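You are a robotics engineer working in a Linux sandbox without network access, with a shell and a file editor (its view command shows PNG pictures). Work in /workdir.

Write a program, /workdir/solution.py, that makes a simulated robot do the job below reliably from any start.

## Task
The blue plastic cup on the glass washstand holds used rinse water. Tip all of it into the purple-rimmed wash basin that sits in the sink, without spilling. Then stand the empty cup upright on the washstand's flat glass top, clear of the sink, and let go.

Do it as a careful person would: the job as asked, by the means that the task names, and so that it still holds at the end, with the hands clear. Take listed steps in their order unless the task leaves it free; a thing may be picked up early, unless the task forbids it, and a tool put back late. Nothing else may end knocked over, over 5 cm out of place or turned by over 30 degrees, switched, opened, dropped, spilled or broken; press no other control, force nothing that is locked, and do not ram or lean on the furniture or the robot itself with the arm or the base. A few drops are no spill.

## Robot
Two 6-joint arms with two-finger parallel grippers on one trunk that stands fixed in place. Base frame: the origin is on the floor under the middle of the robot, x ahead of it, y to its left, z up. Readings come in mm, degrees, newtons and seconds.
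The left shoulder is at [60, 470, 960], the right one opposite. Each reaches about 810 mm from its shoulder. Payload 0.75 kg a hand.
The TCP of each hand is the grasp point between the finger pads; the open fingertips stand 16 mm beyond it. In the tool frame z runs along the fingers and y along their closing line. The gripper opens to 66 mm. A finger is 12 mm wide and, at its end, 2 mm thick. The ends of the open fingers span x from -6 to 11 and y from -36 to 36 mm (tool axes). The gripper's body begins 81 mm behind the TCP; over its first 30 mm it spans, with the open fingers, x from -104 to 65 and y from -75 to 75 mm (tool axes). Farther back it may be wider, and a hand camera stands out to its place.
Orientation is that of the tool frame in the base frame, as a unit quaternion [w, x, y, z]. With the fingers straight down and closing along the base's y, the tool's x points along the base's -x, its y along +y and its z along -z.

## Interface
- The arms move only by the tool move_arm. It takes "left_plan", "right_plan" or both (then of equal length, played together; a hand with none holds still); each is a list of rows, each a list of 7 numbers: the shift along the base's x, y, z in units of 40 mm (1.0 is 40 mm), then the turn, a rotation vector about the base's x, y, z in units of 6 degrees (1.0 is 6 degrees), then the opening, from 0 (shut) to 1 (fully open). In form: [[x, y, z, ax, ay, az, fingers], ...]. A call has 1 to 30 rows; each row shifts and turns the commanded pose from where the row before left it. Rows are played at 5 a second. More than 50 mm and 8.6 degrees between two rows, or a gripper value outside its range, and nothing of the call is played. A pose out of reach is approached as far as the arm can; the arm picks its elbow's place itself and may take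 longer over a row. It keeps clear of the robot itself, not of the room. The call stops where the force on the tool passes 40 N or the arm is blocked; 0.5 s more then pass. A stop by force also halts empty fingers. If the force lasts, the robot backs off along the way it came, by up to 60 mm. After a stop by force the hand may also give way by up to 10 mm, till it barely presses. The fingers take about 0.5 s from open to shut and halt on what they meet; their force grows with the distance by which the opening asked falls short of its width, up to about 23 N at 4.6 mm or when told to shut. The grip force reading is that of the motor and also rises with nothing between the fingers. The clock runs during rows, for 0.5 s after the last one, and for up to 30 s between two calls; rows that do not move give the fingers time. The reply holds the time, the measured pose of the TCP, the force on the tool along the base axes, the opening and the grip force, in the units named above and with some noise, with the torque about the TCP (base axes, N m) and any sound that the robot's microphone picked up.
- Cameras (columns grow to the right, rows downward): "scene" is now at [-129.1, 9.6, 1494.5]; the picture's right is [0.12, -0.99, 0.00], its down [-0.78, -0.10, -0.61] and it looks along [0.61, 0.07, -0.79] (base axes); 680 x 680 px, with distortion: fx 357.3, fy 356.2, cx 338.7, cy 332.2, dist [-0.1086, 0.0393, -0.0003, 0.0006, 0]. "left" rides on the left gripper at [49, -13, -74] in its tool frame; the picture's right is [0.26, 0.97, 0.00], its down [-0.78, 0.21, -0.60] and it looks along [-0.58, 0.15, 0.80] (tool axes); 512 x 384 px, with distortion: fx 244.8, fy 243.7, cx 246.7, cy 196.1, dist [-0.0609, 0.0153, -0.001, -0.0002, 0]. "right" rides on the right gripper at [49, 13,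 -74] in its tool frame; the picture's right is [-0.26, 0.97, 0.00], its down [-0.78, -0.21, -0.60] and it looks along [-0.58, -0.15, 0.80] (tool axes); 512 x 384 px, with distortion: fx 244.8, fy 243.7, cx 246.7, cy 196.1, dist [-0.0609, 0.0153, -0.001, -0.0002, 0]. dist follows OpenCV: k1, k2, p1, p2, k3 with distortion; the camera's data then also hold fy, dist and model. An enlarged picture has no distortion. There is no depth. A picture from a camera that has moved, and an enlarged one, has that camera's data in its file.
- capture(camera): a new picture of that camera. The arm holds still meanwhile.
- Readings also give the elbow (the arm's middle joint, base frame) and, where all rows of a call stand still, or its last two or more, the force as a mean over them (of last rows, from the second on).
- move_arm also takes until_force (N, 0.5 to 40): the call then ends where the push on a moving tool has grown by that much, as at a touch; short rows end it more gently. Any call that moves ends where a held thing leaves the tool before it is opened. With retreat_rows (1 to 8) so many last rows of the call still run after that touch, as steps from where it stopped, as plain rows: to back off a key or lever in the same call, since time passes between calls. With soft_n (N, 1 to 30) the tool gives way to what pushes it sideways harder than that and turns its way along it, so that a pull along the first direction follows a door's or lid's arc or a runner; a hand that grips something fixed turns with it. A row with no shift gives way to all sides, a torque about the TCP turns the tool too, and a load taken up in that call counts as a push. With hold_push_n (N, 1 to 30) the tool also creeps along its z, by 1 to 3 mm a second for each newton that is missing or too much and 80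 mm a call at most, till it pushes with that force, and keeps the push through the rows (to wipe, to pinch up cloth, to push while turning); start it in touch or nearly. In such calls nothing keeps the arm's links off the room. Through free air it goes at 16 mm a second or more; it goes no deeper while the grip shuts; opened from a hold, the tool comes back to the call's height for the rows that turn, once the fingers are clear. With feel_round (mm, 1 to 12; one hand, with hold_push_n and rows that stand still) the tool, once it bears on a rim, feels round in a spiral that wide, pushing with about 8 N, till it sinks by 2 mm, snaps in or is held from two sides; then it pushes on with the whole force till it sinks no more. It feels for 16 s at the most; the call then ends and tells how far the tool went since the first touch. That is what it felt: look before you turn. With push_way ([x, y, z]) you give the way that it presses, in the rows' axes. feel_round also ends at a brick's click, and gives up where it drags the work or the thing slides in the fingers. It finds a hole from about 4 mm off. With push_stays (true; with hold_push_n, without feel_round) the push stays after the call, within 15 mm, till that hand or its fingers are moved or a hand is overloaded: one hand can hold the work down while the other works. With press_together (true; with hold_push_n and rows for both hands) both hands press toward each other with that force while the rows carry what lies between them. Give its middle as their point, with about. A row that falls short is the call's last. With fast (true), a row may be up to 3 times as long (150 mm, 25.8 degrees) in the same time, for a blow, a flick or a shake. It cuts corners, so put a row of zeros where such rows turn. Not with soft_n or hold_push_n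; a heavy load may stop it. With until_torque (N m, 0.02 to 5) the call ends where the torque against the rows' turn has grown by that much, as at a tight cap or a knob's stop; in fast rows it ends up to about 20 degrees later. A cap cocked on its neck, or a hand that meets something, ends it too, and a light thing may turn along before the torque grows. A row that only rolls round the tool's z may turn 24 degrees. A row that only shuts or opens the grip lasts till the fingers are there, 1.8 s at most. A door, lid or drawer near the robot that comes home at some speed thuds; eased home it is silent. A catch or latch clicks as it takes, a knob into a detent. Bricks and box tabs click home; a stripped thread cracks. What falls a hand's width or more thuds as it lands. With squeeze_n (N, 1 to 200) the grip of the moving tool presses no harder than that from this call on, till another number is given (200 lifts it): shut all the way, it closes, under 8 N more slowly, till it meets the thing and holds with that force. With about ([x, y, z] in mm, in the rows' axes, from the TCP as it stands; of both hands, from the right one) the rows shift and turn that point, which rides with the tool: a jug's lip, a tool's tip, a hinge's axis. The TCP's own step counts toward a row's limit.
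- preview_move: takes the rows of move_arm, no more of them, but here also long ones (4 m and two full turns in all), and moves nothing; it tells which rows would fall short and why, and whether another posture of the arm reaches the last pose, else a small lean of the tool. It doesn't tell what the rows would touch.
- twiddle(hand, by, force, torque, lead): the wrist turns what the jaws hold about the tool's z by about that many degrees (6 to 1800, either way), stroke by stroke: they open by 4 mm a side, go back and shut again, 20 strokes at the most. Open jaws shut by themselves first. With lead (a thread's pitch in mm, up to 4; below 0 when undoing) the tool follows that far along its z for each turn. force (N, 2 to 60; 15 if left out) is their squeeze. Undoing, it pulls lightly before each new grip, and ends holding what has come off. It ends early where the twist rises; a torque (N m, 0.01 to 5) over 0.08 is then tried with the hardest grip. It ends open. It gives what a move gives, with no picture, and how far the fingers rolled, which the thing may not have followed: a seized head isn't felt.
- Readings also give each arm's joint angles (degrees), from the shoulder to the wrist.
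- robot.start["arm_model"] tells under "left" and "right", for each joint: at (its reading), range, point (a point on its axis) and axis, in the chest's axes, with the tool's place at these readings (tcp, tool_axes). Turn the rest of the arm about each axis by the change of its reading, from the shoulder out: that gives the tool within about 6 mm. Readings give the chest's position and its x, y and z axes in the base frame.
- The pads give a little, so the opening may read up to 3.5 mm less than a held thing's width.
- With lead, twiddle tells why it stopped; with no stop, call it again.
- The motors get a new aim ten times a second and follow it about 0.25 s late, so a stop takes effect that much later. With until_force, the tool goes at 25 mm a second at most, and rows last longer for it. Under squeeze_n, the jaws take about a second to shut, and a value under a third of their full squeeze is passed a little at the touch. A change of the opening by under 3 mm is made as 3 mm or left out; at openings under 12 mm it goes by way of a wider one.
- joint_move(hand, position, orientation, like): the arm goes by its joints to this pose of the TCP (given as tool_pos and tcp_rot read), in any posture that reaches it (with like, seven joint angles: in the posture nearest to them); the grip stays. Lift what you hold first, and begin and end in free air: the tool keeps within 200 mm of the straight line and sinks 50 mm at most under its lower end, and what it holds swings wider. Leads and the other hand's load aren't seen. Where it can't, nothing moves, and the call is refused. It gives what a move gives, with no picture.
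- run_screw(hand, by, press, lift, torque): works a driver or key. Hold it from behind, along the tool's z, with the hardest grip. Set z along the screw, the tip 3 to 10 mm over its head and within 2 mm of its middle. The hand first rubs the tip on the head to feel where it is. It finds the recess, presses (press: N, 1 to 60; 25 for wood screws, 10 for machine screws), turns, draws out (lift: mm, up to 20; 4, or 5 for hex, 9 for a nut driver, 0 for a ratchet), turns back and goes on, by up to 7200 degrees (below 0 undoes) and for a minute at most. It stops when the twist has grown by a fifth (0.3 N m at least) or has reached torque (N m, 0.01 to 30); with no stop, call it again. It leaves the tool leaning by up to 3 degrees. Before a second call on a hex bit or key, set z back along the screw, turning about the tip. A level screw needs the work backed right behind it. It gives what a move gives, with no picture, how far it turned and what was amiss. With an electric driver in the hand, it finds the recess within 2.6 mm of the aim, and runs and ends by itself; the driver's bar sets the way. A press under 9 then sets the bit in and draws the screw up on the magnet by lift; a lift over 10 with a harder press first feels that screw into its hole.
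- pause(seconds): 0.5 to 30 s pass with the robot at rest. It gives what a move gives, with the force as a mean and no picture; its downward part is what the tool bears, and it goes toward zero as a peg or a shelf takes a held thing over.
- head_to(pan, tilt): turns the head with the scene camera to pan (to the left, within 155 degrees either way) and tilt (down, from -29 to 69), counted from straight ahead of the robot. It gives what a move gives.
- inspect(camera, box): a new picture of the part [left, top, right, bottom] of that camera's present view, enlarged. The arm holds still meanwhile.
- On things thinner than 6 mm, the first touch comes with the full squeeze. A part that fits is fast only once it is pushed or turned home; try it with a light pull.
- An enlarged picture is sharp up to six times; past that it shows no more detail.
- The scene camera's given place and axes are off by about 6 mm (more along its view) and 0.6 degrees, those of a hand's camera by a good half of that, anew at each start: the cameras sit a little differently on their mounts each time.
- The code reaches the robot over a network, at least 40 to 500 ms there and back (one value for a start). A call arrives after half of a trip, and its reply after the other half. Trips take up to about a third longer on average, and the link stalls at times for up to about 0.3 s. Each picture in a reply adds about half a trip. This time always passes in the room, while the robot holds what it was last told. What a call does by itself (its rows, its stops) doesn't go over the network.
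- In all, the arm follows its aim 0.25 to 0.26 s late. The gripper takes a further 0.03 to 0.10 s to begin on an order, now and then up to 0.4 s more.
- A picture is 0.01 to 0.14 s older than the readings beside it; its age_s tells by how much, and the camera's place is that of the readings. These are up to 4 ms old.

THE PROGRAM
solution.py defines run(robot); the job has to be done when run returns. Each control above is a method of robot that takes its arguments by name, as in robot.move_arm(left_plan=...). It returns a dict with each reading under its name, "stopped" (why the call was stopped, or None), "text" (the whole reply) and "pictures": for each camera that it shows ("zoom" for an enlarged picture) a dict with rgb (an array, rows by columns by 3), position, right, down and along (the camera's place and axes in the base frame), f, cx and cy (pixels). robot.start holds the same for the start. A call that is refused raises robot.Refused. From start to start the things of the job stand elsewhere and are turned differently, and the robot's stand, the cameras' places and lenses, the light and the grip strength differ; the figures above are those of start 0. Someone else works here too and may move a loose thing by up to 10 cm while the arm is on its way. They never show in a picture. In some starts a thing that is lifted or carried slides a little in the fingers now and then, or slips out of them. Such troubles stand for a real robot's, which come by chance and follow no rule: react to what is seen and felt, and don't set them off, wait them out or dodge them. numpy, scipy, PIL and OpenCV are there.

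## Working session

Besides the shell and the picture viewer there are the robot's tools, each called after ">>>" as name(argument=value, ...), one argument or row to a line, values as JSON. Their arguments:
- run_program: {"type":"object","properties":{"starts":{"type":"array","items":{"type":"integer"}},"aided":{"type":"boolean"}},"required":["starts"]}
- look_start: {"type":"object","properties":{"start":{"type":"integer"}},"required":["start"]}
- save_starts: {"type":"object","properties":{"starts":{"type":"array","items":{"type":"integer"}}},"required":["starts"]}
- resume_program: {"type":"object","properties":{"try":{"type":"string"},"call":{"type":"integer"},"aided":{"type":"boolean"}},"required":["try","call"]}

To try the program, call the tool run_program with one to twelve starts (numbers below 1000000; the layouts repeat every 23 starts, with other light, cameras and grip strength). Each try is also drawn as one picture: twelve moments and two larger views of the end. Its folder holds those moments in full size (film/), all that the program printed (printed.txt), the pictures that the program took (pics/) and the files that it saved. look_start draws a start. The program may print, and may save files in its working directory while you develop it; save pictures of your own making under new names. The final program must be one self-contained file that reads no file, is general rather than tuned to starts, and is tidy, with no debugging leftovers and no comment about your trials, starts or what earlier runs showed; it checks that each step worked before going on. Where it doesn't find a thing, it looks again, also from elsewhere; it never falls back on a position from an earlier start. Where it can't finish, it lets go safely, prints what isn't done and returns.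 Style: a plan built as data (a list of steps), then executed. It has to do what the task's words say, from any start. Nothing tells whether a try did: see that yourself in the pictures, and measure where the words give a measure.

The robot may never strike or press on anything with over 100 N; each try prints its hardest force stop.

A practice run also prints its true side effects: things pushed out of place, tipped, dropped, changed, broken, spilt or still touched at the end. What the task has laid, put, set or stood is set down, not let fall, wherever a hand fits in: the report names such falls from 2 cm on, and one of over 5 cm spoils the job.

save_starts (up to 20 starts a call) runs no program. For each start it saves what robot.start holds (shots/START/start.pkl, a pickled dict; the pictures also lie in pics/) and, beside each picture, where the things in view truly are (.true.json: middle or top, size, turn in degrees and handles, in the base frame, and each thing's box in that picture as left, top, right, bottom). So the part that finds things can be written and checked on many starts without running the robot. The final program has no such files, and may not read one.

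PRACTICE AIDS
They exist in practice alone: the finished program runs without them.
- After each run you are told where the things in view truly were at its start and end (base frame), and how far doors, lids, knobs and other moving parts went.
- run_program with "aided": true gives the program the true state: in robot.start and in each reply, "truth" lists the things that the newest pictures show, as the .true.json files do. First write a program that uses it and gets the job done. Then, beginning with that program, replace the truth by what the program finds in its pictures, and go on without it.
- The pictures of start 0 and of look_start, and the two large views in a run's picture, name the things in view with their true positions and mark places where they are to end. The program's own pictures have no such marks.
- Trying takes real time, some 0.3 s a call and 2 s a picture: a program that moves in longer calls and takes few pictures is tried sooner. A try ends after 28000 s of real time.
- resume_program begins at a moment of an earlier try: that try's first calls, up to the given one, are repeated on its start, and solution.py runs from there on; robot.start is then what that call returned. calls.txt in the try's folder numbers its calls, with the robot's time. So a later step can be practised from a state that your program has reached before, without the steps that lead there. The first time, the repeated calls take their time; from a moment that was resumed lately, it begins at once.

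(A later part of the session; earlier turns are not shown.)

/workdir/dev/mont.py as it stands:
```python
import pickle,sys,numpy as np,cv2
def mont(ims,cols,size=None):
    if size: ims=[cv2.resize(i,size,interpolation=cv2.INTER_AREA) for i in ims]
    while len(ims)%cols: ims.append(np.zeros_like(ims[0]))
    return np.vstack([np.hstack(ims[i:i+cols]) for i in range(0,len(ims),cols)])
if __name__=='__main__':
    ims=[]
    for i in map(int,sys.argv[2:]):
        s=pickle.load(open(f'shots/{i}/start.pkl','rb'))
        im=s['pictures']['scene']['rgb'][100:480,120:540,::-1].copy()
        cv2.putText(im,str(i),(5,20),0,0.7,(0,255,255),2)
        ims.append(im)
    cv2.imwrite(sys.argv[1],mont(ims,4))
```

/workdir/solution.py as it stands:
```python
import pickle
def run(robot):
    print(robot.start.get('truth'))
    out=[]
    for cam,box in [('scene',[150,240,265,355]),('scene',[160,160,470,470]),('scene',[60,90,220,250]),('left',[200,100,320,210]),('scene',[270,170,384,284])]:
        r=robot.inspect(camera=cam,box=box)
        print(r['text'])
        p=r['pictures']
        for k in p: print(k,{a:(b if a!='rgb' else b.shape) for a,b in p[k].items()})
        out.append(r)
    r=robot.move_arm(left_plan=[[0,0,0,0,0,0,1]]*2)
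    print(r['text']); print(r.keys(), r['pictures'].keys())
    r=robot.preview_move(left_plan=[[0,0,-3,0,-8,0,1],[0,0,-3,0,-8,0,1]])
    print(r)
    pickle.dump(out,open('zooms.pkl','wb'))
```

View /workdir/out/a.png

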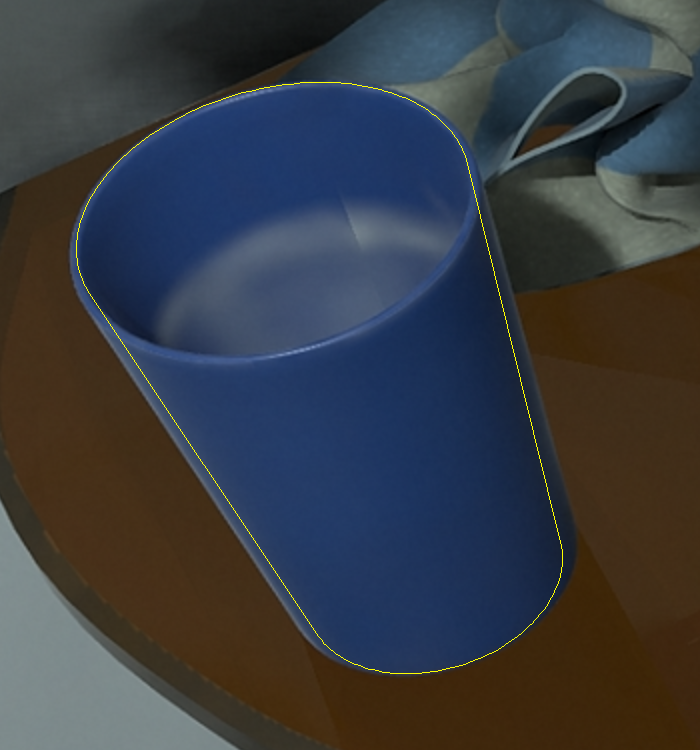

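```bash
cd /workdir; cat > dev/cupfit0.py <<'E'
import pickle,numpy as np,cv2
from scipy.optimize import least_squares
from scipy.ndimage import map_coordinates
Z=pickle.load(open('runs/004_start0/zooms.pkl','rb'))
def proj(p,P):
    d=P-p['position']; z=d@p['along']
    return np.stack([p['cx']+p['f']*(d@p['right'])/z,p['cy']+p['f']*(d@p['down'])/z],-1)
p=Z[0]['pictures']['zoom']
im=cv2.GaussianBlur(p['rgb'].astype(np.float32),(0,0),0.8)
t=np.linspace(0,2*np.pi,200,endpoint=False)
def hull(x):
    P=np.vstack([np.c_[x[0]+r*np.cos(t),x[1]+r*np.sin(t),np.full_like(t,z)] for r,z in ((x[2],882),(x[3],x[4]))])
    return cv2.convexHull(proj(p,P).astype(np.float32))
x=np.array([360,366.8,28.5,36.5,980])
for it in range(3):
    h=hull(x)[:,0].astype(float); h=np.vstack([h,h[:1]])
    s=np.r_[0,np.cumsum(np.linalg.norm(np.diff(h,axis=0),axis=1))]
    u=np.arange(0,s[-1],5); q=np.c_[np.interp(u,s,h[:,0]),np.interp(u,s,h[:,1])]
    tg=np.roll(q,-1,0)-np.roll(q,1,0); n=np.c_[tg[:,1],-tg[:,0]]; n/=np.linalg.norm(n,axis=1)[:,None]
    k=np.arange(-7,7.01,.25)
    pts=q[:,None]+k[None,:,None]*n[:,None]
    v=np.stack([map_coordinates(im[...,c],[pts[...,1],pts[...,0]],order=1) for c in range(3)],-1)
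    g=np.linalg.norm(np.gradient(v,axis=1),axis=-1)
    e=q+k[g.argmax(1)][:,None]*n
    def res(x):
        h=hull(x)
        return np.array([cv2.pointPolygonTest(h,(float(a),float(b)),True) for a,b in e])
    s=least_squares(res,x,loss='soft_l1',diff_step=1e-4); x=s.x
    print(s.x,np.abs(s.fun).mean())
o=p['rgb'][...,::-1].copy()
o=cv2.resize(o,None,fx=2,fy=2)
cv2.polylines(o,[(hull(s.x)*2+.5).astype(int)],True,(0,255,255),1)
for a in e: cv2.circle(o,tuple((a*2+.5).astype(int)),1,(0,0,255),-1)
cv2.imwrite('out/a.png',o[300:1050,300:1000])
print(np.round(s.fun,1))
E
python3 dev/cupfit0.py
```

```text
[361.24063895 367.45107166  28.68478501  36.76836731 979.34009618] 0.6365039702630295
[361.2830608  367.48886078  28.71240835  36.75210003 979.29126037] 0.6085784679919342
[361.25619805 367.47323503  28.6955911   36.76216198 979.31257085] 0.599920427814242
[-0.  -0.5 -0.5 -0.5 -0.5 -0.2 -0.2 -0.2 -0.2 -0.2 -0.2  0.  -0.2 -0.2
  0.   0.   0.   0.3 -0.2 -0.2  0.  -0.2  0.3  0.  -0.2  0.   0.5  0.5
  0.5  0.5  0.8  0.8  0.7  1.   1.2  1.2  1.   1.   1.   1.   0.7  0.7
  0.7  0.5  0.7  0.5  0.5  0.2  0.2  0.2  0.3  0.3  0.3  0.3  0.3  0.
  0.3  0.   0.   0.  -0.2 -0.2 -0.2 -0.2 -0.2 -0.2 -0.5 -0.5 -0.5 -0.5
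 -0.7 -0.7 -0.7 -1.  -0.7 -0.7 -0.7 -0.2 -0.7 -0.5 -0.2 -0.5 -0.5 -0.2
 -0.2 -0.2 -0.5 -0.7 -0.5 -0.5 -0.5 -0.5 -0.5 -0.5 -0.2 -0.2 -0.5 -0.5
 -0.2 -0.2 -0.2  0.   0.3  0.   0.3  0.5  0.8 -0.2  0.  -0.2  0.3 -0.2
  0.3  0.3  0.3  0.3  0.5  3.3  3.5  3.5  0.   0.   0.   0.3  0.3  0.5
  0.5  0.8  5.3  1.5  2.   2.8  3.3  1.5  3.5  0.5  6.3  0.5  0.5  0.
  0.3  0.5  0.3  0.   0.3  0.   0.  -0.  -0.3 -0.  -0.3 -0.5 -0.5 -0.5
 -0.8 -0.5 -0.8 -1.  -0.8 -1.  -0.8 -1.  -0.8 -1.  -1.  -0.5 -0.3 -0.5
 -0.8 -1.  -0.5 -0. ]
```

View /workdir/out/a.png

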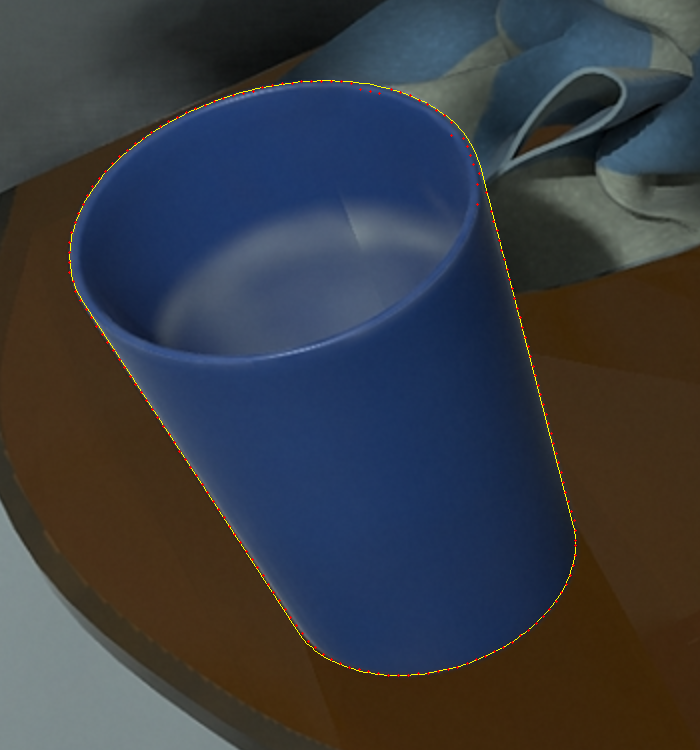

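```bash
cd /workdir; cat > dev/kin.py <<'E'
import numpy as np
from scipy.spatial.transform import Rotation as Rot

UP = np.array([0.0, 0.0, 1.0])
def rot(axis, deg):
    return Rot.from_rotvec(np.radians(deg) * np.asarray(axis, float)).as_matrix()
def Rx(a): return rot([1,0,0],a)
def Ry(a): return rot([0,1,0],a)
def Rz(a): return rot([0,0,1],a)
R0 = np.array([[0,0,1.],[0,1,0],[-1,0,0]])
L1,L2,L3,OFF=305.9,300.0,199.7,11.25
SH={'left':np.array([60,470,960.]),'right':np.array([60,-470,960.])}
SG={'left':-1,'right':1}
def fk(hand,q):
    s=SG[hand]; j1,j2,_,j4,j5,j6,j7=q
    A=Rz(s*j1); e=SH[hand]+A@Ry(j2+OFF)@[0,0,L1]
    B=A@Ry(j2+j4-90); w=e+B[:,0]*L2
    R=B@Rx(s*j5)@Ry(j6)@Rx(s*j7)@R0
    return w+R[:,2]*L3,R,e,w
def ik(hand,p,R,flip=1):
    s=SG[hand]; w=p-R[:,2]*L3-SH[hand]
    az=np.degrees(np.arctan2(w[1],w[0])); d=np.linalg.norm(w)
    el=np.degrees(np.arcsin(w[2]/d))
    a=np.degrees(np.arccos(np.clip((L1*L1+d*d-L2*L2)/(2*L1*d),-1,1)))
    b=np.degrees(np.arccos(np.clip((L2*L2+d*d-L1*L1)/(2*L2*d),-1,1)))
    j2=90-(el+a)-OFF; j4=90-j2-(el-b)
    M=(Rz(az)@Ry(j2+j4-90)).T@R@R0.T
    j6=flip*np.degrees(np.arccos(np.clip(M[0,0],-1,1)))
    j5=np.degrees(np.arctan2(flip*M[1,0],-flip*M[2,0])); j7=np.degrees(np.arctan2(flip*M[0,1],flip*M[0,2]))
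    return np.array([s*az,j2,0,j4,s*j5,j6,s*j7])
def tool_R(az,pitch,roll=0): return Rz(az)@Ry(pitch)@Rx(roll)@R0
def quatR(q): return Rot.from_quat([q[1],q[2],q[3],q[0]]).as_matrix()
def Rquat(R):
    q=Rot.from_matrix(R).as_quat(); return [float(v) for v in (q[3],q[0],q[1],q[2])]
def rv(R): return np.degrees(Rot.from_matrix(R).as_rotvec())
def pose(r,h): return np.array(r[h+'_tool_pos'],float),quatR(r[h+'_tcp_rot'])
def row(p0,R0_,p1,R1,g): return [float(v) for v in [*((p1-p0)/40),*(rv(R1@R0_.T)/6),g]]
E
python3 - <<'E'
import sys,pickle; sys.path.insert(0,'dev')
from kin import *
np.set_printoptions(precision=2,suppress=True)
for i in (0,7,5):
    s=pickle.load(open(f'shots/{i}/start.pkl','rb'))
    for h in SH:
        p,R,e,w=fk(h,s[h+'_joint angles']); p1,R1=pose(s,h)
        print(p-p1,rv(R@R1.T),e-s[h+'_elbow'],ik(h,p1,R1)-s[h+'_joint angles'])
for cup in ([319,312],[364,377],[435,303]):
  d=np.array(cup)-SH['left'][:2]; az=np.degrees(np.arctan2(d[1],d[0]))
  for da in (0,15,30,-15):
    for back in (0,50):
        R=tool_R(az+da,35); p=np.array([*cup,907.])-back*np.array([np.cos(np.radians(az+da)),np.sin(np.radians(az+da)),0])
        print(cup,da,back,ik('left',p,R,-1))
E
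```

```text
[-0.03 -0.01  0.3 ] [-0.04 -0.02  0.06] [ 0.59 -0.13 -0.33] [ 0.01  0.    0.    0.06 -0.02 -0.03 -0.06]
[ 0.31 -0.1  -0.24] [ 0.    0.04 -0.03] [ 0.79 -0.1  -0.14] [ 0.02 -0.07  0.    0.01 -0.    0.02 -0.  ]
[-0.22  0.43  0.29] [-0.02  0.04  0.02] [ 0.16  0.2  -0.11] [ 0.12 -0.    0.    0.06 -0.02 -0.1   0.09]
[-0.02  0.15 -0.32] [0.04 0.11 0.11] [0.01 0.11 0.36] [ 0.05 -0.03  0.   -0.03 -0.12  0.01  0.13]
[0.01 0.04 0.07] [-0.01  0.04 -0.03] [ 0.61 -0.77 -0.22] [ 0.03 -0.02  0.    0.04 -0.03 -0.05  0.05]
[-0.35 -0.07  0.18] [-0.02  0.07  0.05] [0.16 0.   0.09] [-0.    0.01  0.    0.03  0.02 -0.11  0.05]
[319, 312] 0 0 [ 31.38 -18.28   0.   162.07  -0.   -18.79   0.  ]
[319, 312] 0 50 [ 31.38 -32.28   0.   170.58  -0.   -13.3    0.  ]
[319, 312] 15 0 [ 47.62 -15.74   0.   159.97  61.25 -28.98 -38.72]
[319, 312] 15 50 [ 61.04 -25.37   0.   166.97  80.11 -35.76 -48.33]
[319, 312] 30 0 [ 58.21  -9.92   0.   154.44  87.33 -43.35 -45.06]
[319, 312] 30 50 [ 73.43 -14.08   0.   158.5   99.35 -52.16 -44.5 ]
[319, 312] -15 0 [ 15.15 -15.74   0.   159.97 -61.25 -28.98  38.72]
[319, 312] -15 50 [  1.73 -25.37   0.   166.97 -80.11 -35.76  48.33]
[364, 377] 0 0 [ 17.01 -15.13   0.   159.44   0.   -19.31  -0.  ]
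[364, 377] 0 50 [ 17.01 -27.53   0.   168.21  -0.   -15.68   0.  ]
[364, 377] 15 0 [ 31.84 -12.9    0.   157.4   58.94 -28.4  -37.39]
[364, 377] 15 50 [ 43.36 -21.93   0.   164.76  75.15 -34.05 -45.48]
[364, 377] 30 0 [ 41.91  -7.62   0.   151.95  85.88 -42.21 -45.22]
[364, 377] 30 50 [ 55.79 -11.91   0.   156.45  96.82 -50.27 -44.69]
[364, 377] -15 0 [  2.18 -12.9    0.   157.4  -58.94 -28.4   37.39]
[364, 377] -15 50 [ -9.34 -21.93   0.   164.76 -75.15 -34.05  45.48]
[435, 303] 0 0 [ 24.01   0.79   0.   141.59   0.   -17.38   0.  ]
[435, 303] 0 50 [ 24.01  -7.16   0.   151.45  -0.   -19.29   0.  ]
[435, 303] 15 0 [ 33.52   2.14   0.   139.74  55.65 -24.32 -38.47]
[435, 303] 15 50 [ 39.15  -4.73   0.   148.62  60.34 -28.26 -38.69]
[435, 303] 30 0 [ 40.93   5.77   0.   134.57  83.83 -37.   -50.77]
[435, 303] 30 50 [ 49.34   1.18   0.   141.06  88.54 -42.38 -48.35]
[435, 303] -15 0 [ 14.49   2.14   0.   139.74 -55.65 -24.32  38.47]
[435, 303] -15 50 [  8.86  -4.73   0.   148.62 -60.34 -28.26  38.69]
```

```bash
cd /workdir; cat > dev/exp1.py <<'E'
import pickle
np.set_printoptions(precision=2,suppress=True,linewidth=200)
def run(robot):
    h='left'; r=robot.start
    T={o['name']:o for o in r['truth']}
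    cup=np.array(T['plastic cup']['centre'],float)
    d=cup-SH[h]; az=np.degrees(np.arctan2(d[1],d[0])); u=Rz(az)[:,0]
    log=[]
    st={'cmd':pose(r,h),'r':r}
    def show(tag,r):
        p,R=pose(r,h); c=st['cmd']
        print(tag,r['stopped'],'t',r['time'],'err',Rz(az).T@(p-c[0]),Rz(az).T@rv(R@c[1].T),'q',r[h+'_joint angles'],'qc',ik(h,*c,-1),'F',r[h+'_force'])
        log.append((tag,r,c))
    def go(poses,tag,g=1):
        rows=[]
        for p,R in poses:
            rows.append(row(*st['cmd'],p,R,g)); st['cmd']=(p,R)
        pv=robot.preview_move(**{h+'_plan':rows}); print('  preview',pv['text'][:300])
        r=robot.move_arm(**{h+'_plan':rows}); st['r']=r; show(tag,r); return r
    def line(p,R,n):
        p0,Ra=st['cmd']; v=rv(R@Ra.T)
        return [(p0+(p-p0)*k/n,rot(v,k/n)@Ra) for k in range(1,n+1)]
    R=tool_R(az,35); G=np.array([cup[0],cup[1],907.])
    q0=np.array(r[h+'_joint angles']); q1=ik(h,G-60*u+140*UP,R,-1); print(q0,q1)
    go([fk(h,q0+(q1-q0)*k/28)[:2] for k in range(1,29)],'stage')
    def pics(tag):
        log.append((tag,robot.capture(camera=h),st['cmd']))
    pics('p1')
    go(line(G-60*u+70*UP,R,6),'half'); pics('p2')
    log.append(('s',robot.capture(camera='scene'),None))
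    go(line(G-60*u+25*UP,R,6),'low'); pics('p3')
    log.append(('s',robot.capture(camera='scene'),None))
    go([st['cmd']]*3,'still')
    v=Rz(az)[:,1]
    for dv in (1,1,1,1,1,1,-1,-1,-1,-1,-1,-1,-1,-1):
        go(line(st['cmd'][0]+dv*v,R,1),f'lat{dv}')
    pics('p4')
    for dv in (2,2,2,2,-2,-2,-2,-2,-2,-2):
        go(line(st['cmd'][0]+dv*UP,R,1),f'up{dv}')
    pics('p5')
    pickle.dump(log,open('log.pkl','wb'))
E
cat dev/kin.py dev/exp1.py > solution.py
```

```text
(no output)
```

>>> run_program(
  starts=[1],
  aided=true,
)

```text
start 1: the program crashed; ended at 0 s after 2 calls; force stops 0; side effects: none; picture: runs/005_start1/film.png
truly, at the start (base frame, mm): plastic cup middle [319.0, 312.0, 930.0], turned 41.0 degrees; purple-rimmed wash basin middle [486.0, 107.0, 846.0], turned -42.0 degrees; amber glass washstand middle [512.0, 113.0, 490.0], turned -45.0 degrees; wiping rag middle [507.0, 383.0, 896.0], its own corners [[447.0, 468.0, 881.0], [431.0, 391.0, 890.0], [551.0, 327.0, 887.0], [537.0, 367.0, 883.0]], 38% lying open; animal print curtain middle [590.0, 324.0, 1465.0], its own corners [[341.0, 540.0, 1137.0], [836.0, 89.0, 1131.0], [849.0, 62.0, 1800.0], [356.0, 554.0, 1800.0]], 5% lying open; mixer lever middle [711.0, 174.0, 998.0], turned to -0.0 degrees (shut 0.0, open 28.0); mixer collar middle [715.0, 184.0, 979.0], turned to 50.2 degrees (shut -60.0, open 60.0)
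truly, at the end (base frame, mm): plastic cup middle [319.0, 312.0, 930.0], turned 41.0 degrees; purple-rimmed wash basin middle [486.0, 107.0, 846.0], turned -42.0 degrees; amber glass washstand middle [512.0, 113.0, 490.0], turned -45.0 degrees; wiping rag middle [507.0, 383.0, 896.0], its own corners [[447.0, 468.0, 881.0], [431.0, 391.0, 890.0], [551.0, 327.0, 887.0], [537.0, 367.0, 883.0]], 38% lying open; animal print curtain middle [590.0, 324.0, 1465.0], its own corners [[341.0, 540.0, 1137.0], [836.0, 89.0, 1131.0], [849.0, 62.0, 1800.0], [356.0, 554.0, 1800.0]], 5% lying open; mixer lever middle [711.0, 174.0, 998.0], turned to -0.0 degrees (shut 0.0, open 28.0); mixer collar middle [715.0, 184.0, 979.0], turned to 50.2 degrees (shut -60.0, open 60.0)
truly, parts that move: mixer lever turns from 0 (shut) to 28 (open) degrees: -0 at the start, -0 to -0 on the way, -0 at the end; mixer collar turns from -60 (shut) to 60 (open) degrees: 50.2 at the start, 50.2 to 50.2 on the way, 50.2 at the end
[ 24.8  -8.9   0.   83.3   0.  106.2  24.8] [  31.38  -57.24    0.    149.34 -180.    -32.9   180.  ]
  preview every row is in reach
Traceback (most recent call last):
  File "solution.py", line 62, in run
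    go([fk(h,q0+(q1-q0)*k/28)[:2] for k in range(1,29)],'stage')
    ~~^^^^^^^^^^^^^^^^^^^^^^^^^^^^^^^^^^^^^^^^^^^^^^^^^^^^^^^^^^
  File "solution.py", line 56, in go
    r=robot.move_arm(**{h+'_plan':rows}); st['r']=r; show(tag,r); return r
Refused: row 1 steps farther than a row can; nothing moved
```

```bash
cd /workdir; cat >> dev/kin.py <<'E'
def ikn(hand,p,R,q):
    c=[ik(hand,p,R,f) for f in (1,-1)]
    return min(c,key=lambda a:np.abs(a-q).sum())
E
sed -i 's/q1=ik(h,G-60\*u+140\*UP,R,-1)/q1=ikn(h,G-60*u+140*UP,R,q0)/; s/ik(h,\*c,-1)/ikn(h,*c,np.array(r[h+"_joint angles"]))/' dev/exp1.py; cat dev/kin.py dev/exp1.py > solution.py
```

```text
(no output)
```

>>> run_program(
  starts=[1],
  aided=true,
)

```text
start 1: the program ran to its end; ended at 32 s after 63 calls; force stops 0; side effects: none; picture: runs/006_start1/film.png
truly, at the start (base frame, mm): plastic cup middle [319.0, 312.0, 930.0], turned 41.0 degrees; purple-rimmed wash basin middle [486.0, 107.0, 846.0], turned -42.0 degrees; amber glass washstand middle [512.0, 113.0, 490.0], turned -45.0 degrees; wiping rag middle [507.0, 383.0, 896.0], its own corners [[447.0, 468.0, 881.0], [431.0, 391.0, 890.0], [551.0, 327.0, 887.0], [537.0, 367.0, 883.0]], 38% lying open; animal print curtain middle [590.0, 324.0, 1465.0], its own corners [[341.0, 540.0, 1137.0], [836.0, 89.0, 1131.0], [849.0, 62.0, 1800.0], [356.0, 554.0, 1800.0]], 5% lying open; mixer lever middle [711.0, 174.0, 998.0], turned to -0.0 degrees (shut 0.0, open 28.0); mixer collar middle [715.0, 184.0, 979.0], turned to 50.2 degrees (shut -60.0, open 60.0)
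truly, at the end (base frame, mm): plastic cup middle [319.0, 312.0, 930.0], turned 41.0 degrees; purple-rimmed wash basin middle [486.0, 107.0, 846.0], turned -42.0 degrees; amber glass washstand middle [512.0, 113.0, 490.0], turned -45.0 degrees; wiping rag middle [507.0, 383.0, 896.0], its own corners [[447.0, 468.0, 881.0], [431.0, 391.0, 890.0], [551.0, 327.0, 887.0], [537.0, 367.0, 883.0]], 38% lying open; low wall tap lever middle [259.0, 668.0, 652.0], turned to 0.0 degrees (shut 0.0, open 80.0)
truly, parts that move: mixer lever turns from 0 (shut) to 28 (open) degrees: -0 at the start, -0 to -0 on the way, -0 at the end; mixer collar turns from -60 (shut) to 60 (open) degrees: 50.2 at the start, 50.2 to 50.2 on the way, 50.2 at the end; low wall tap lever turns from 0 (shut) to 80 (open) degrees: 0 at the start, 0 to 0 on the way, 0 at the end
e t 22.4 err [-2.85  0.14  2.9 ] [-0.34 -0.3  -0.22] q [31.1, -46.6, 0.0, 168.9, 14.3, 2.5, -14.4] qc [ 32.1  -44.56   0.   168.87 -40.37   0.91  40.78] F [0.2, 0.5, 4.1]
  preview every row is in reach
lat-1 None t 23.2 err [-2.88  1.01  2.8 ] [-0.27 -0.18 -0.19] q [31.1, -46.6, 0.0, 168.9, 13.0, 2.5, -13.1] qc [ 32.82 -44.55   0.   168.87 -59.5    1.36  60.31] F [5.3, -2.5, 1.9]
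  preview every row is in reach
up2 None t 24.1 err [-4.53  0.82 -1.4 ] [-0.4   0.48 -0.27] q [31.3, -46.6, 0.0, 169.0, 9.1, 3.3, -9.0] qc [ 32.82 -45.1    0.   168.58 -37.67   1.92  38.48] F [7.0, -6.6, -8.2]
  preview every row is in reach
up2 None t 24.9 err [-5.5  0.7 -3.7] [-0.4   0.85 -0.24] q [31.4, -46.8, 0.0, 168.9, 5.5, 3.8, -5.4] qc [ 32.82 -45.62   0.   168.29 -26.7    2.62  27.5 ] F [4.8, -3.8, -14.7]
  preview every row is in reach
up2 None t 25.8 err [-5.84 -0.1  -4.7 ] [-0.35  0.86 -0.34] q [31.8, -47.4, 0.0, 168.8, 1.3, 4.5, -0.9] qc [ 32.82 -46.13   0.   168.   -20.54   3.35  21.33] F [5.1, -2.4, -15.1]
  preview every row is in reach
up2 None t 26.7 err [-5.89 -0.01 -4.7 ] [-0.47  0.89  0.13] q [32.5, -47.8, 0.0, 168.5, -7.6, 5.3, 8.6] qc [ 32.82 -46.63   0.   167.71 -16.68   4.1   17.47] F [5.5, -2.6, -13.7]
  preview every row is in reach
up-2 None t 27.5 err [-5.29 -0.23 -1.9 ] [-0.05  0.74 -0.06] q [32.6, -47.8, 0.0, 168.4, -9.4, 5.2, 10.1] qc [ 32.82 -46.13   0.   168.   -20.54   3.35  21.33] F [2.9, -0.2, -2.6]
  preview every row is in reach
up-2 None t 28.3 err [-3.78 -0.01  2.2 ] [-0.17  0.01  0.03] q [32.6, -47.8, 0.0, 168.4, -11.6, 4.5, 12.4] qc [ 32.82 -45.62   0.   168.29 -26.7    2.62  27.5 ] F [-1.0, 0.3, 2.5]
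  preview every row is in reach
up-2 None t 29.1 err [-2.41 -0.35  6.1 ] [-0.16 -0.78 -0.07] q [32.6, -47.8, 0.0, 168.4, -13.2, 3.7, 13.9] qc [ 32.82 -45.1    0.   168.58 -37.67   1.92  38.48] F [-6.0, 1.0, 11.3]
  preview every row is in reach
up-2 None t 29.9 err [-1.38 -0.89  6.7 ] [-0.16 -0.95 -0.23] q [32.6, -47.0, 0.0, 168.7, -14.7, 2.6, 15.3] qc [ 32.82 -44.55   0.   168.87 -59.5    1.36  60.31] F [-5.7, 1.5, 12.2]
  preview every row is in reach
up-2 None t 30.8 err [-2.05 -0.36  7.  ] [-0.07 -0.92 -0.18] q [32.4, -46.9, 0.0, 169.0, -15.2, 2.2, 15.7] qc [ 32.82 -43.99   0.   169.15 -97.42   1.19  98.25] F [-5.6, 0.7, 12.7]
  preview every row is in reach
up-2 None t 31.6 err [-1.38 -0.3   7.4 ] [-0.16 -0.95 -0.23] q [32.2, -46.1, 0.0, 169.1, -15.9, 1.2, 16.3] qc [ 32.82 -43.4    0.   169.43  49.2   -1.55 -48.37] F [-5.3, 1.2, 12.3]
```

```bash
cd /workdir; grep -v "every row" runs/006_start1/printed.txt; ls runs/006_start1/pics; cat > dev/show.py <<'E'
import sys,cv2,glob,numpy as np
sys.path.insert(0,'dev')
from mont import mont
def show(files,cols=3,out='out/a.png',size=(512,384),gain=1.0):
    ims=[]
    for f in files:
        im=cv2.imread(f); s=min(size[0]/im.shape[1],size[1]/im.shape[0])
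        im=cv2.resize(im,None,fx=s,fy=s,interpolation=cv2.INTER_AREA)
        im=cv2.copyMakeBorder(im,0,size[1]-im.shape[0],0,size[0]-im.shape[1],0)
        if gain!=1: im=(255*(im/255.)**(1/gain)).astype(np.uint8)
        cv2.putText(im,f.split('/')[-1][:-4],(4,16),0,0.5,(0,255,255),1)
        ims.append(im)
    cv2.imwrite(out,mont(ims,cols))
if __name__=='__main__':
    show(sys.argv[4:],int(sys.argv[1]),size=tuple(map(int,sys.argv[2].split('x'))),gain=float(sys.argv[3]))
E
python3 dev/show.py 3 512x512 1.3 runs/006_start1/pics/00[1-6]*.png
```

```text
[ 24.8  -8.9   0.   83.3   0.  106.2  24.8] [ 31.38 -57.24   0.   149.34   0.    32.9   -0.  ]
stage None t 6.4 err [-1.19  0.27  1.  ] [-0.16  0.17 -0.06] q [30.9, -57.5, 0.0, 149.1, 0.9, 33.6, -0.9] qc [ 31.38 -57.24   0.   149.34   0.    32.9   -0.  ] F [8.3, -2.5, 7.7]
half None t 8.3 err [-1.26 -0.    7.1 ] [-0.11 -1.14  0.04] q [31.1, -54.9, 0.0, 161.5, 1.1, 17.3, -1.1] qc [ 31.38 -53.18   0.   161.85   0.    16.33  -0.  ] F [-4.7, 3.9, 9.6]
low None t 10.3 err [-0.93 -0.74  6.3 ] [-0.21 -0.96 -0.14] q [31.3, -46.8, 0.0, 168.6, 6.4, 2.3, -6.4] qc [ 31.38 -44.56   0.   168.87   0.     0.69  -0.  ] F [-4.1, 3.8, 11.5]
still None t 11.8 err [-1.34 -0.64  5.7 ] [-0.31 -0.83 -0.03] q [31.3, -46.6, 0.0, 168.7, 6.7, 2.2, -6.5] qc [ 31.38 -44.56   0.   168.87   0.     0.69  -0.  ] F [-4.5, 3.0, 10.2]
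lat1 None t 12.6 err [-1.48 -1.61  5.4 ] [-0.46 -0.87  0.02] q [31.3, -46.6, 0.0, 168.8, 7.0, 2.2, -6.7] qc [ 30.67 -44.56   0.   168.87  40.37   0.91 -40.78] F [-2.5, 1.9, 7.3]
lat1 None t 13.4 err [-1.82 -2.81  5.2 ] [-0.35 -0.68 -0.01] q [31.3, -46.6, 0.0, 168.8, 7.3, 2.2, -7.2] qc [ 29.95 -44.55   0.   168.87  59.5    1.36 -60.31] F [-2.5, 1.9, 4.9]
lat1 None t 14.2 err [-1.89 -3.51  5.  ] [-0.24 -0.7   0.01] q [31.2, -46.6, 0.0, 168.8, 8.2, 2.2, -8.1] qc [ 29.23 -44.54   0.   168.86  68.5    1.9  -69.72] F [1.7, -0.2, 1.9]
lat1 None t 15.0 err [-1.66 -3.54  4.8 ] [ 0.04 -0.73  0.03] q [30.9, -46.6, 0.0, 168.8, 10.1, 2.2, -10.4] qc [ 28.52 -44.52   0.   168.86  73.48   2.45 -75.11] F [-3.0, 4.1, 7.3]
lat1 None t 15.8 err [-1.86 -3.26  4.4 ] [ 0.14 -0.7   0.08] q [30.6, -46.6, 0.0, 168.8, 11.9, 2.2, -12.5] qc [ 27.8  -44.5    0.   168.85  76.58   3.02 -78.62] F [-3.4, 2.1, 6.0]
lat1 None t 16.6 err [-2.   -3.64  4.3 ] [ 0.14 -0.75  0.37] q [30.4, -46.6, 0.0, 168.9, 13.9, 2.2, -14.5] qc [ 27.09 -44.47   0.   168.84  78.69   3.59 -81.13] F [-2.7, 3.3, 4.9]
lat-1 None t 17.5 err [-2.48 -2.82  3.7 ] [ 0.16 -0.43  0.13] q [30.4, -46.6, 0.0, 168.9, 15.0, 2.5, -15.6] qc [ 27.8  -44.5    0.   168.85  76.58   3.02 -78.62] F [-0.3, -0.5, -1.2]
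lat-1 None t 18.3 err [-2.51 -1.96  3.6 ] [ 0.05 -0.4   0.35] q [30.4, -46.6, 0.0, 168.9, 15.7, 2.5, -16.2] qc [ 28.52 -44.52   0.   168.86  73.48   2.45 -75.11] F [-0.7, -0.7, 1.1]
lat-1 None t 19.1 err [-2.6  -1.01  3.6 ] [ 0.   -0.42  0.2 ] q [30.4, -46.6, 0.0, 168.9, 15.8, 2.5, -16.2] qc [ 29.23 -44.54   0.   168.86  68.5    1.9  -69.72] F [0.0, 0.1, 0.1]
lat-1 None t 19.9 err [-2.6  -0.01  3.5 ] [-0.03 -0.32  0.19] q [30.4, -46.6, 0.0, 168.9, 15.8, 2.5, -16.2] qc [ 29.95 -44.55   0.   168.87  59.5    1.36 -60.31] F [0.1, -0.1, 0.2]
lat-1 None t 20.8 err [-2.55 -0.04  3.3 ] [-0.07 -0.33  0.04] q [30.6, -46.6, 0.0, 168.9, 15.8, 2.5, -16.2] qc [ 30.67 -44.56   0.   168.87  40.37   0.91 -40.78] F [0.3, -0.3, 2.6]
lat-1 None t 21.6 err [-2.72  0.28  3.1 ] [-0.2  -0.26 -0.02] q [30.8, -46.6, 0.0, 168.9, 15.6, 2.5, -15.9] qc [ 31.38 -44.56   0.   168.87   0.     0.69  -0.  ] F [-0.1, 0.3, 3.2]
lat-1 None t 22.4 err [-2.85  0.14  2.9 ] [-0.34 -0.3  -0.22] q [31.1, -46.6, 0.0, 168.9, 14.3, 2.5, -14.4] qc [ 32.1  -44.56   0.   168.87 -40.37   0.91  40.78] F [0.2, 0.5, 4.1]
lat-1 None t 23.2 err [-2.88  1.01  2.8 ] [-0.27 -0.18 -0.19] q [31.1, -46.6, 0.0, 168.9, 13.0, 2.5, -13.1] qc [ 32.82 -44.55   0.   168.87 -59.5    1.36  60.31] F [5.3, -2.5, 1.9]
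up2 None t 24.1 err [-4.53  0.82 -1.4 ] [-0.4   0.48 -0.27] q [31.3, -46.6, 0.0, 169.0, 9.1, 3.3, -9.0] qc [ 32.82 -45.1    0.   168.58 -37.67   1.92  38.48] F [7.0, -6.6, -8.2]
up2 None t 24.9 err [-5.5  0.7 -3.7] [-0.4   0.85 -0.24] q [31.4, -46.8, 0.0, 168.9, 5.5, 3.8, -5.4] qc [ 32.82 -45.62   0.   168.29 -26.7    2.62  27.5 ] F [4.8, -3.8, -14.7]
up2 None t 25.8 err [-5.84 -0.1  -4.7 ] [-0.35  0.86 -0.34] q [31.8, -47.4, 0.0, 168.8, 1.3, 4.5, -0.9] qc [ 32.82 -46.13   0.   168.   -20.54   3.35  21.33] F [5.1, -2.4, -15.1]
up2 None t 26.7 err [-5.89 -0.01 -4.7 ] [-0.47  0.89  0.13] q [32.5, -47.8, 0.0, 168.5, -7.6, 5.3, 8.6] qc [ 32.82 -46.63   0.   167.71 -16.68   4.1   17.47] F [5.5, -2.6, -13.7]
up-2 None t 27.5 err [-5.29 -0.23 -1.9 ] [-0.05  0.74 -0.06] q [32.6, -47.8, 0.0, 168.4, -9.4, 5.2, 10.1] qc [ 32.82 -46.13   0.   168.   -20.54   3.35  21.33] F [2.9, -0.2, -2.6]
up-2 None t 28.3 err [-3.78 -0.01  2.2 ] [-0.17  0.01  0.03] q [32.6, -47.8, 0.0, 168.4, -11.6, 4.5, 12.4] qc [ 32.82 -45.62   0.   168.29 -26.7    2.62  27.5 ] F [-1.0, 0.3, 2.5]
up-2 None t 29.1 err [-2.41 -0.35  6.1 ] [-0.16 -0.78 -0.07] q [32.6, -47.8, 0.0, 168.4, -13.2, 3.7, 13.9] qc [ 32.82 -45.1    0.   168.58 -37.67   1.92  38.48] F [-6.0, 1.0, 11.3]
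up-2 None t 29.9 err [-1.38 -0.89  6.7 ] [-0.16 -0.95 -0.23] q [32.6, -47.0, 0.0, 168.7, -14.7, 2.6, 15.3] qc [ 32.82 -44.55   0.   168.87 -59.5    1.36  60.31] F [-5.7, 1.5, 12.2]
up-2 None t 30.8 err [-2.05 -0.36  7.  ] [-0.07 -0.92 -0.18] q [32.4, -46.9, 0.0, 169.0, -15.2, 2.2, 15.7] qc [ 32.82 -43.99   0.   169.15 -97.42   1.19  98.25] F [-5.6, 0.7, 12.7]
up-2 None t 31.6 err [-1.38 -0.3   7.4 ] [-0.16 -0.95 -0.23] q [32.2, -46.1, 0.0, 169.1, -15.9, 1.2, 16.3] qc [ 32.82 -43.4    0.   169.43  49.2   -1.55 -48.37] F [-5.3, 1.2, 12.3]
000_left.json
000_left.png
000_right.json
000_right.png
000_scene.json
000_scene.png
004_left.json
004_left.png
007_left.json
007_left.png
008_scene.json
008_scene.png
011_left.json
011_left.png
012_scene.json
012_scene.png
045_left.json
045_left.png
067_left.json
067_left.png
```

View /workdir/out/a.png

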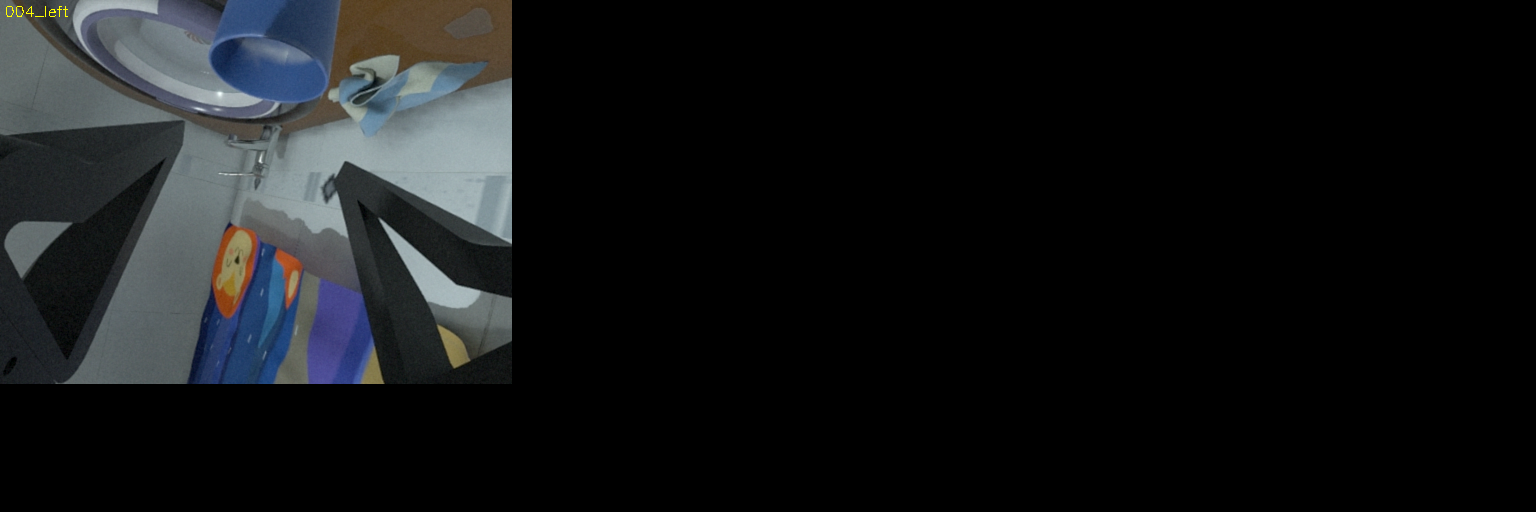

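```bash
cd /workdir; python3 dev/show.py 3 560x560 1.3 runs/006_start1/pics/{007_left,011_left,067_left,008_scene,012_scene}.png
```

```text
(no output)
```

View /workdir/out/a.png

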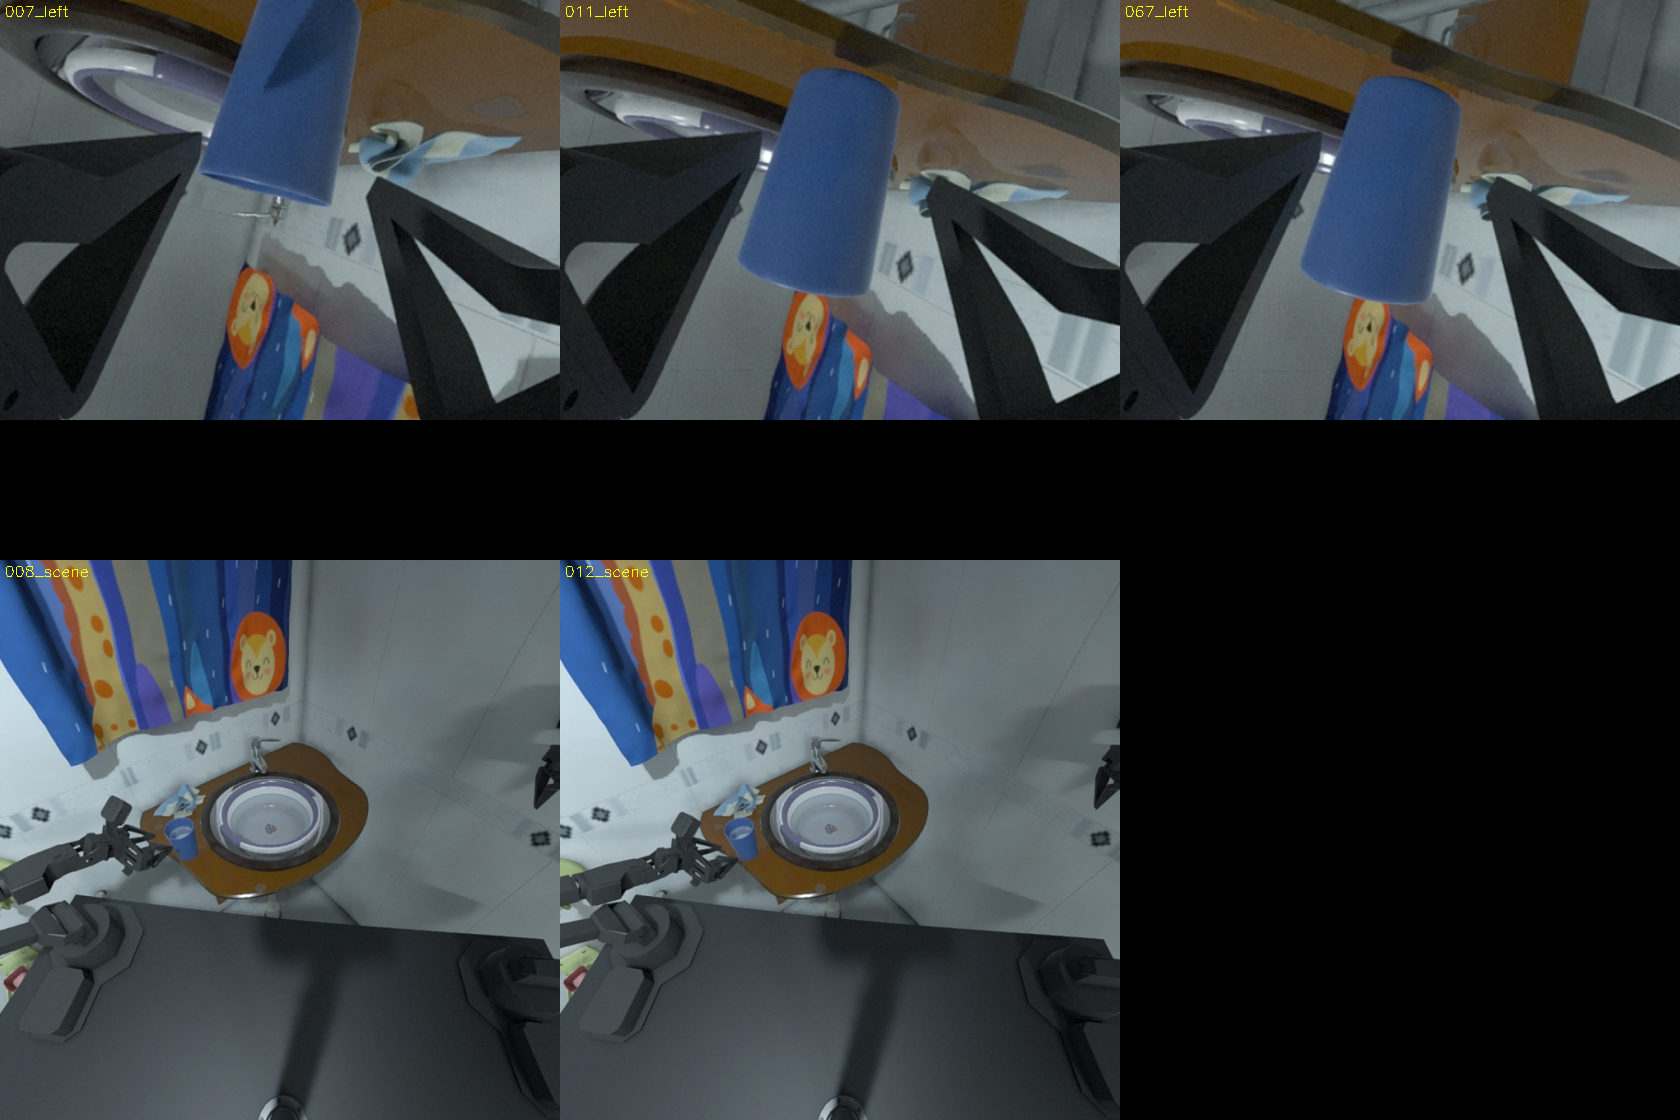

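```bash
cd /workdir; python3 - <<'E'
import pickle,cv2,numpy as np,sys
sys.path.insert(0,'dev')
from mont import mont
ims=[]
for i,h in ((7,'left'),(1,'right'),(2,'right'),(2,'left')):
    s=pickle.load(open(f'shots/{i}/start.pkl','rb'))
    im=s['pictures'][h]['rgb'][...,::-1]
    im=(255*(im/255.)**0.5).astype(np.uint8)
    ims.append(cv2.resize(im,None,fx=1.6,fy=1.6,interpolation=cv2.INTER_CUBIC))
cv2.imwrite('out/a.png',mont(ims,2))
E
```

```text
(no output)
```

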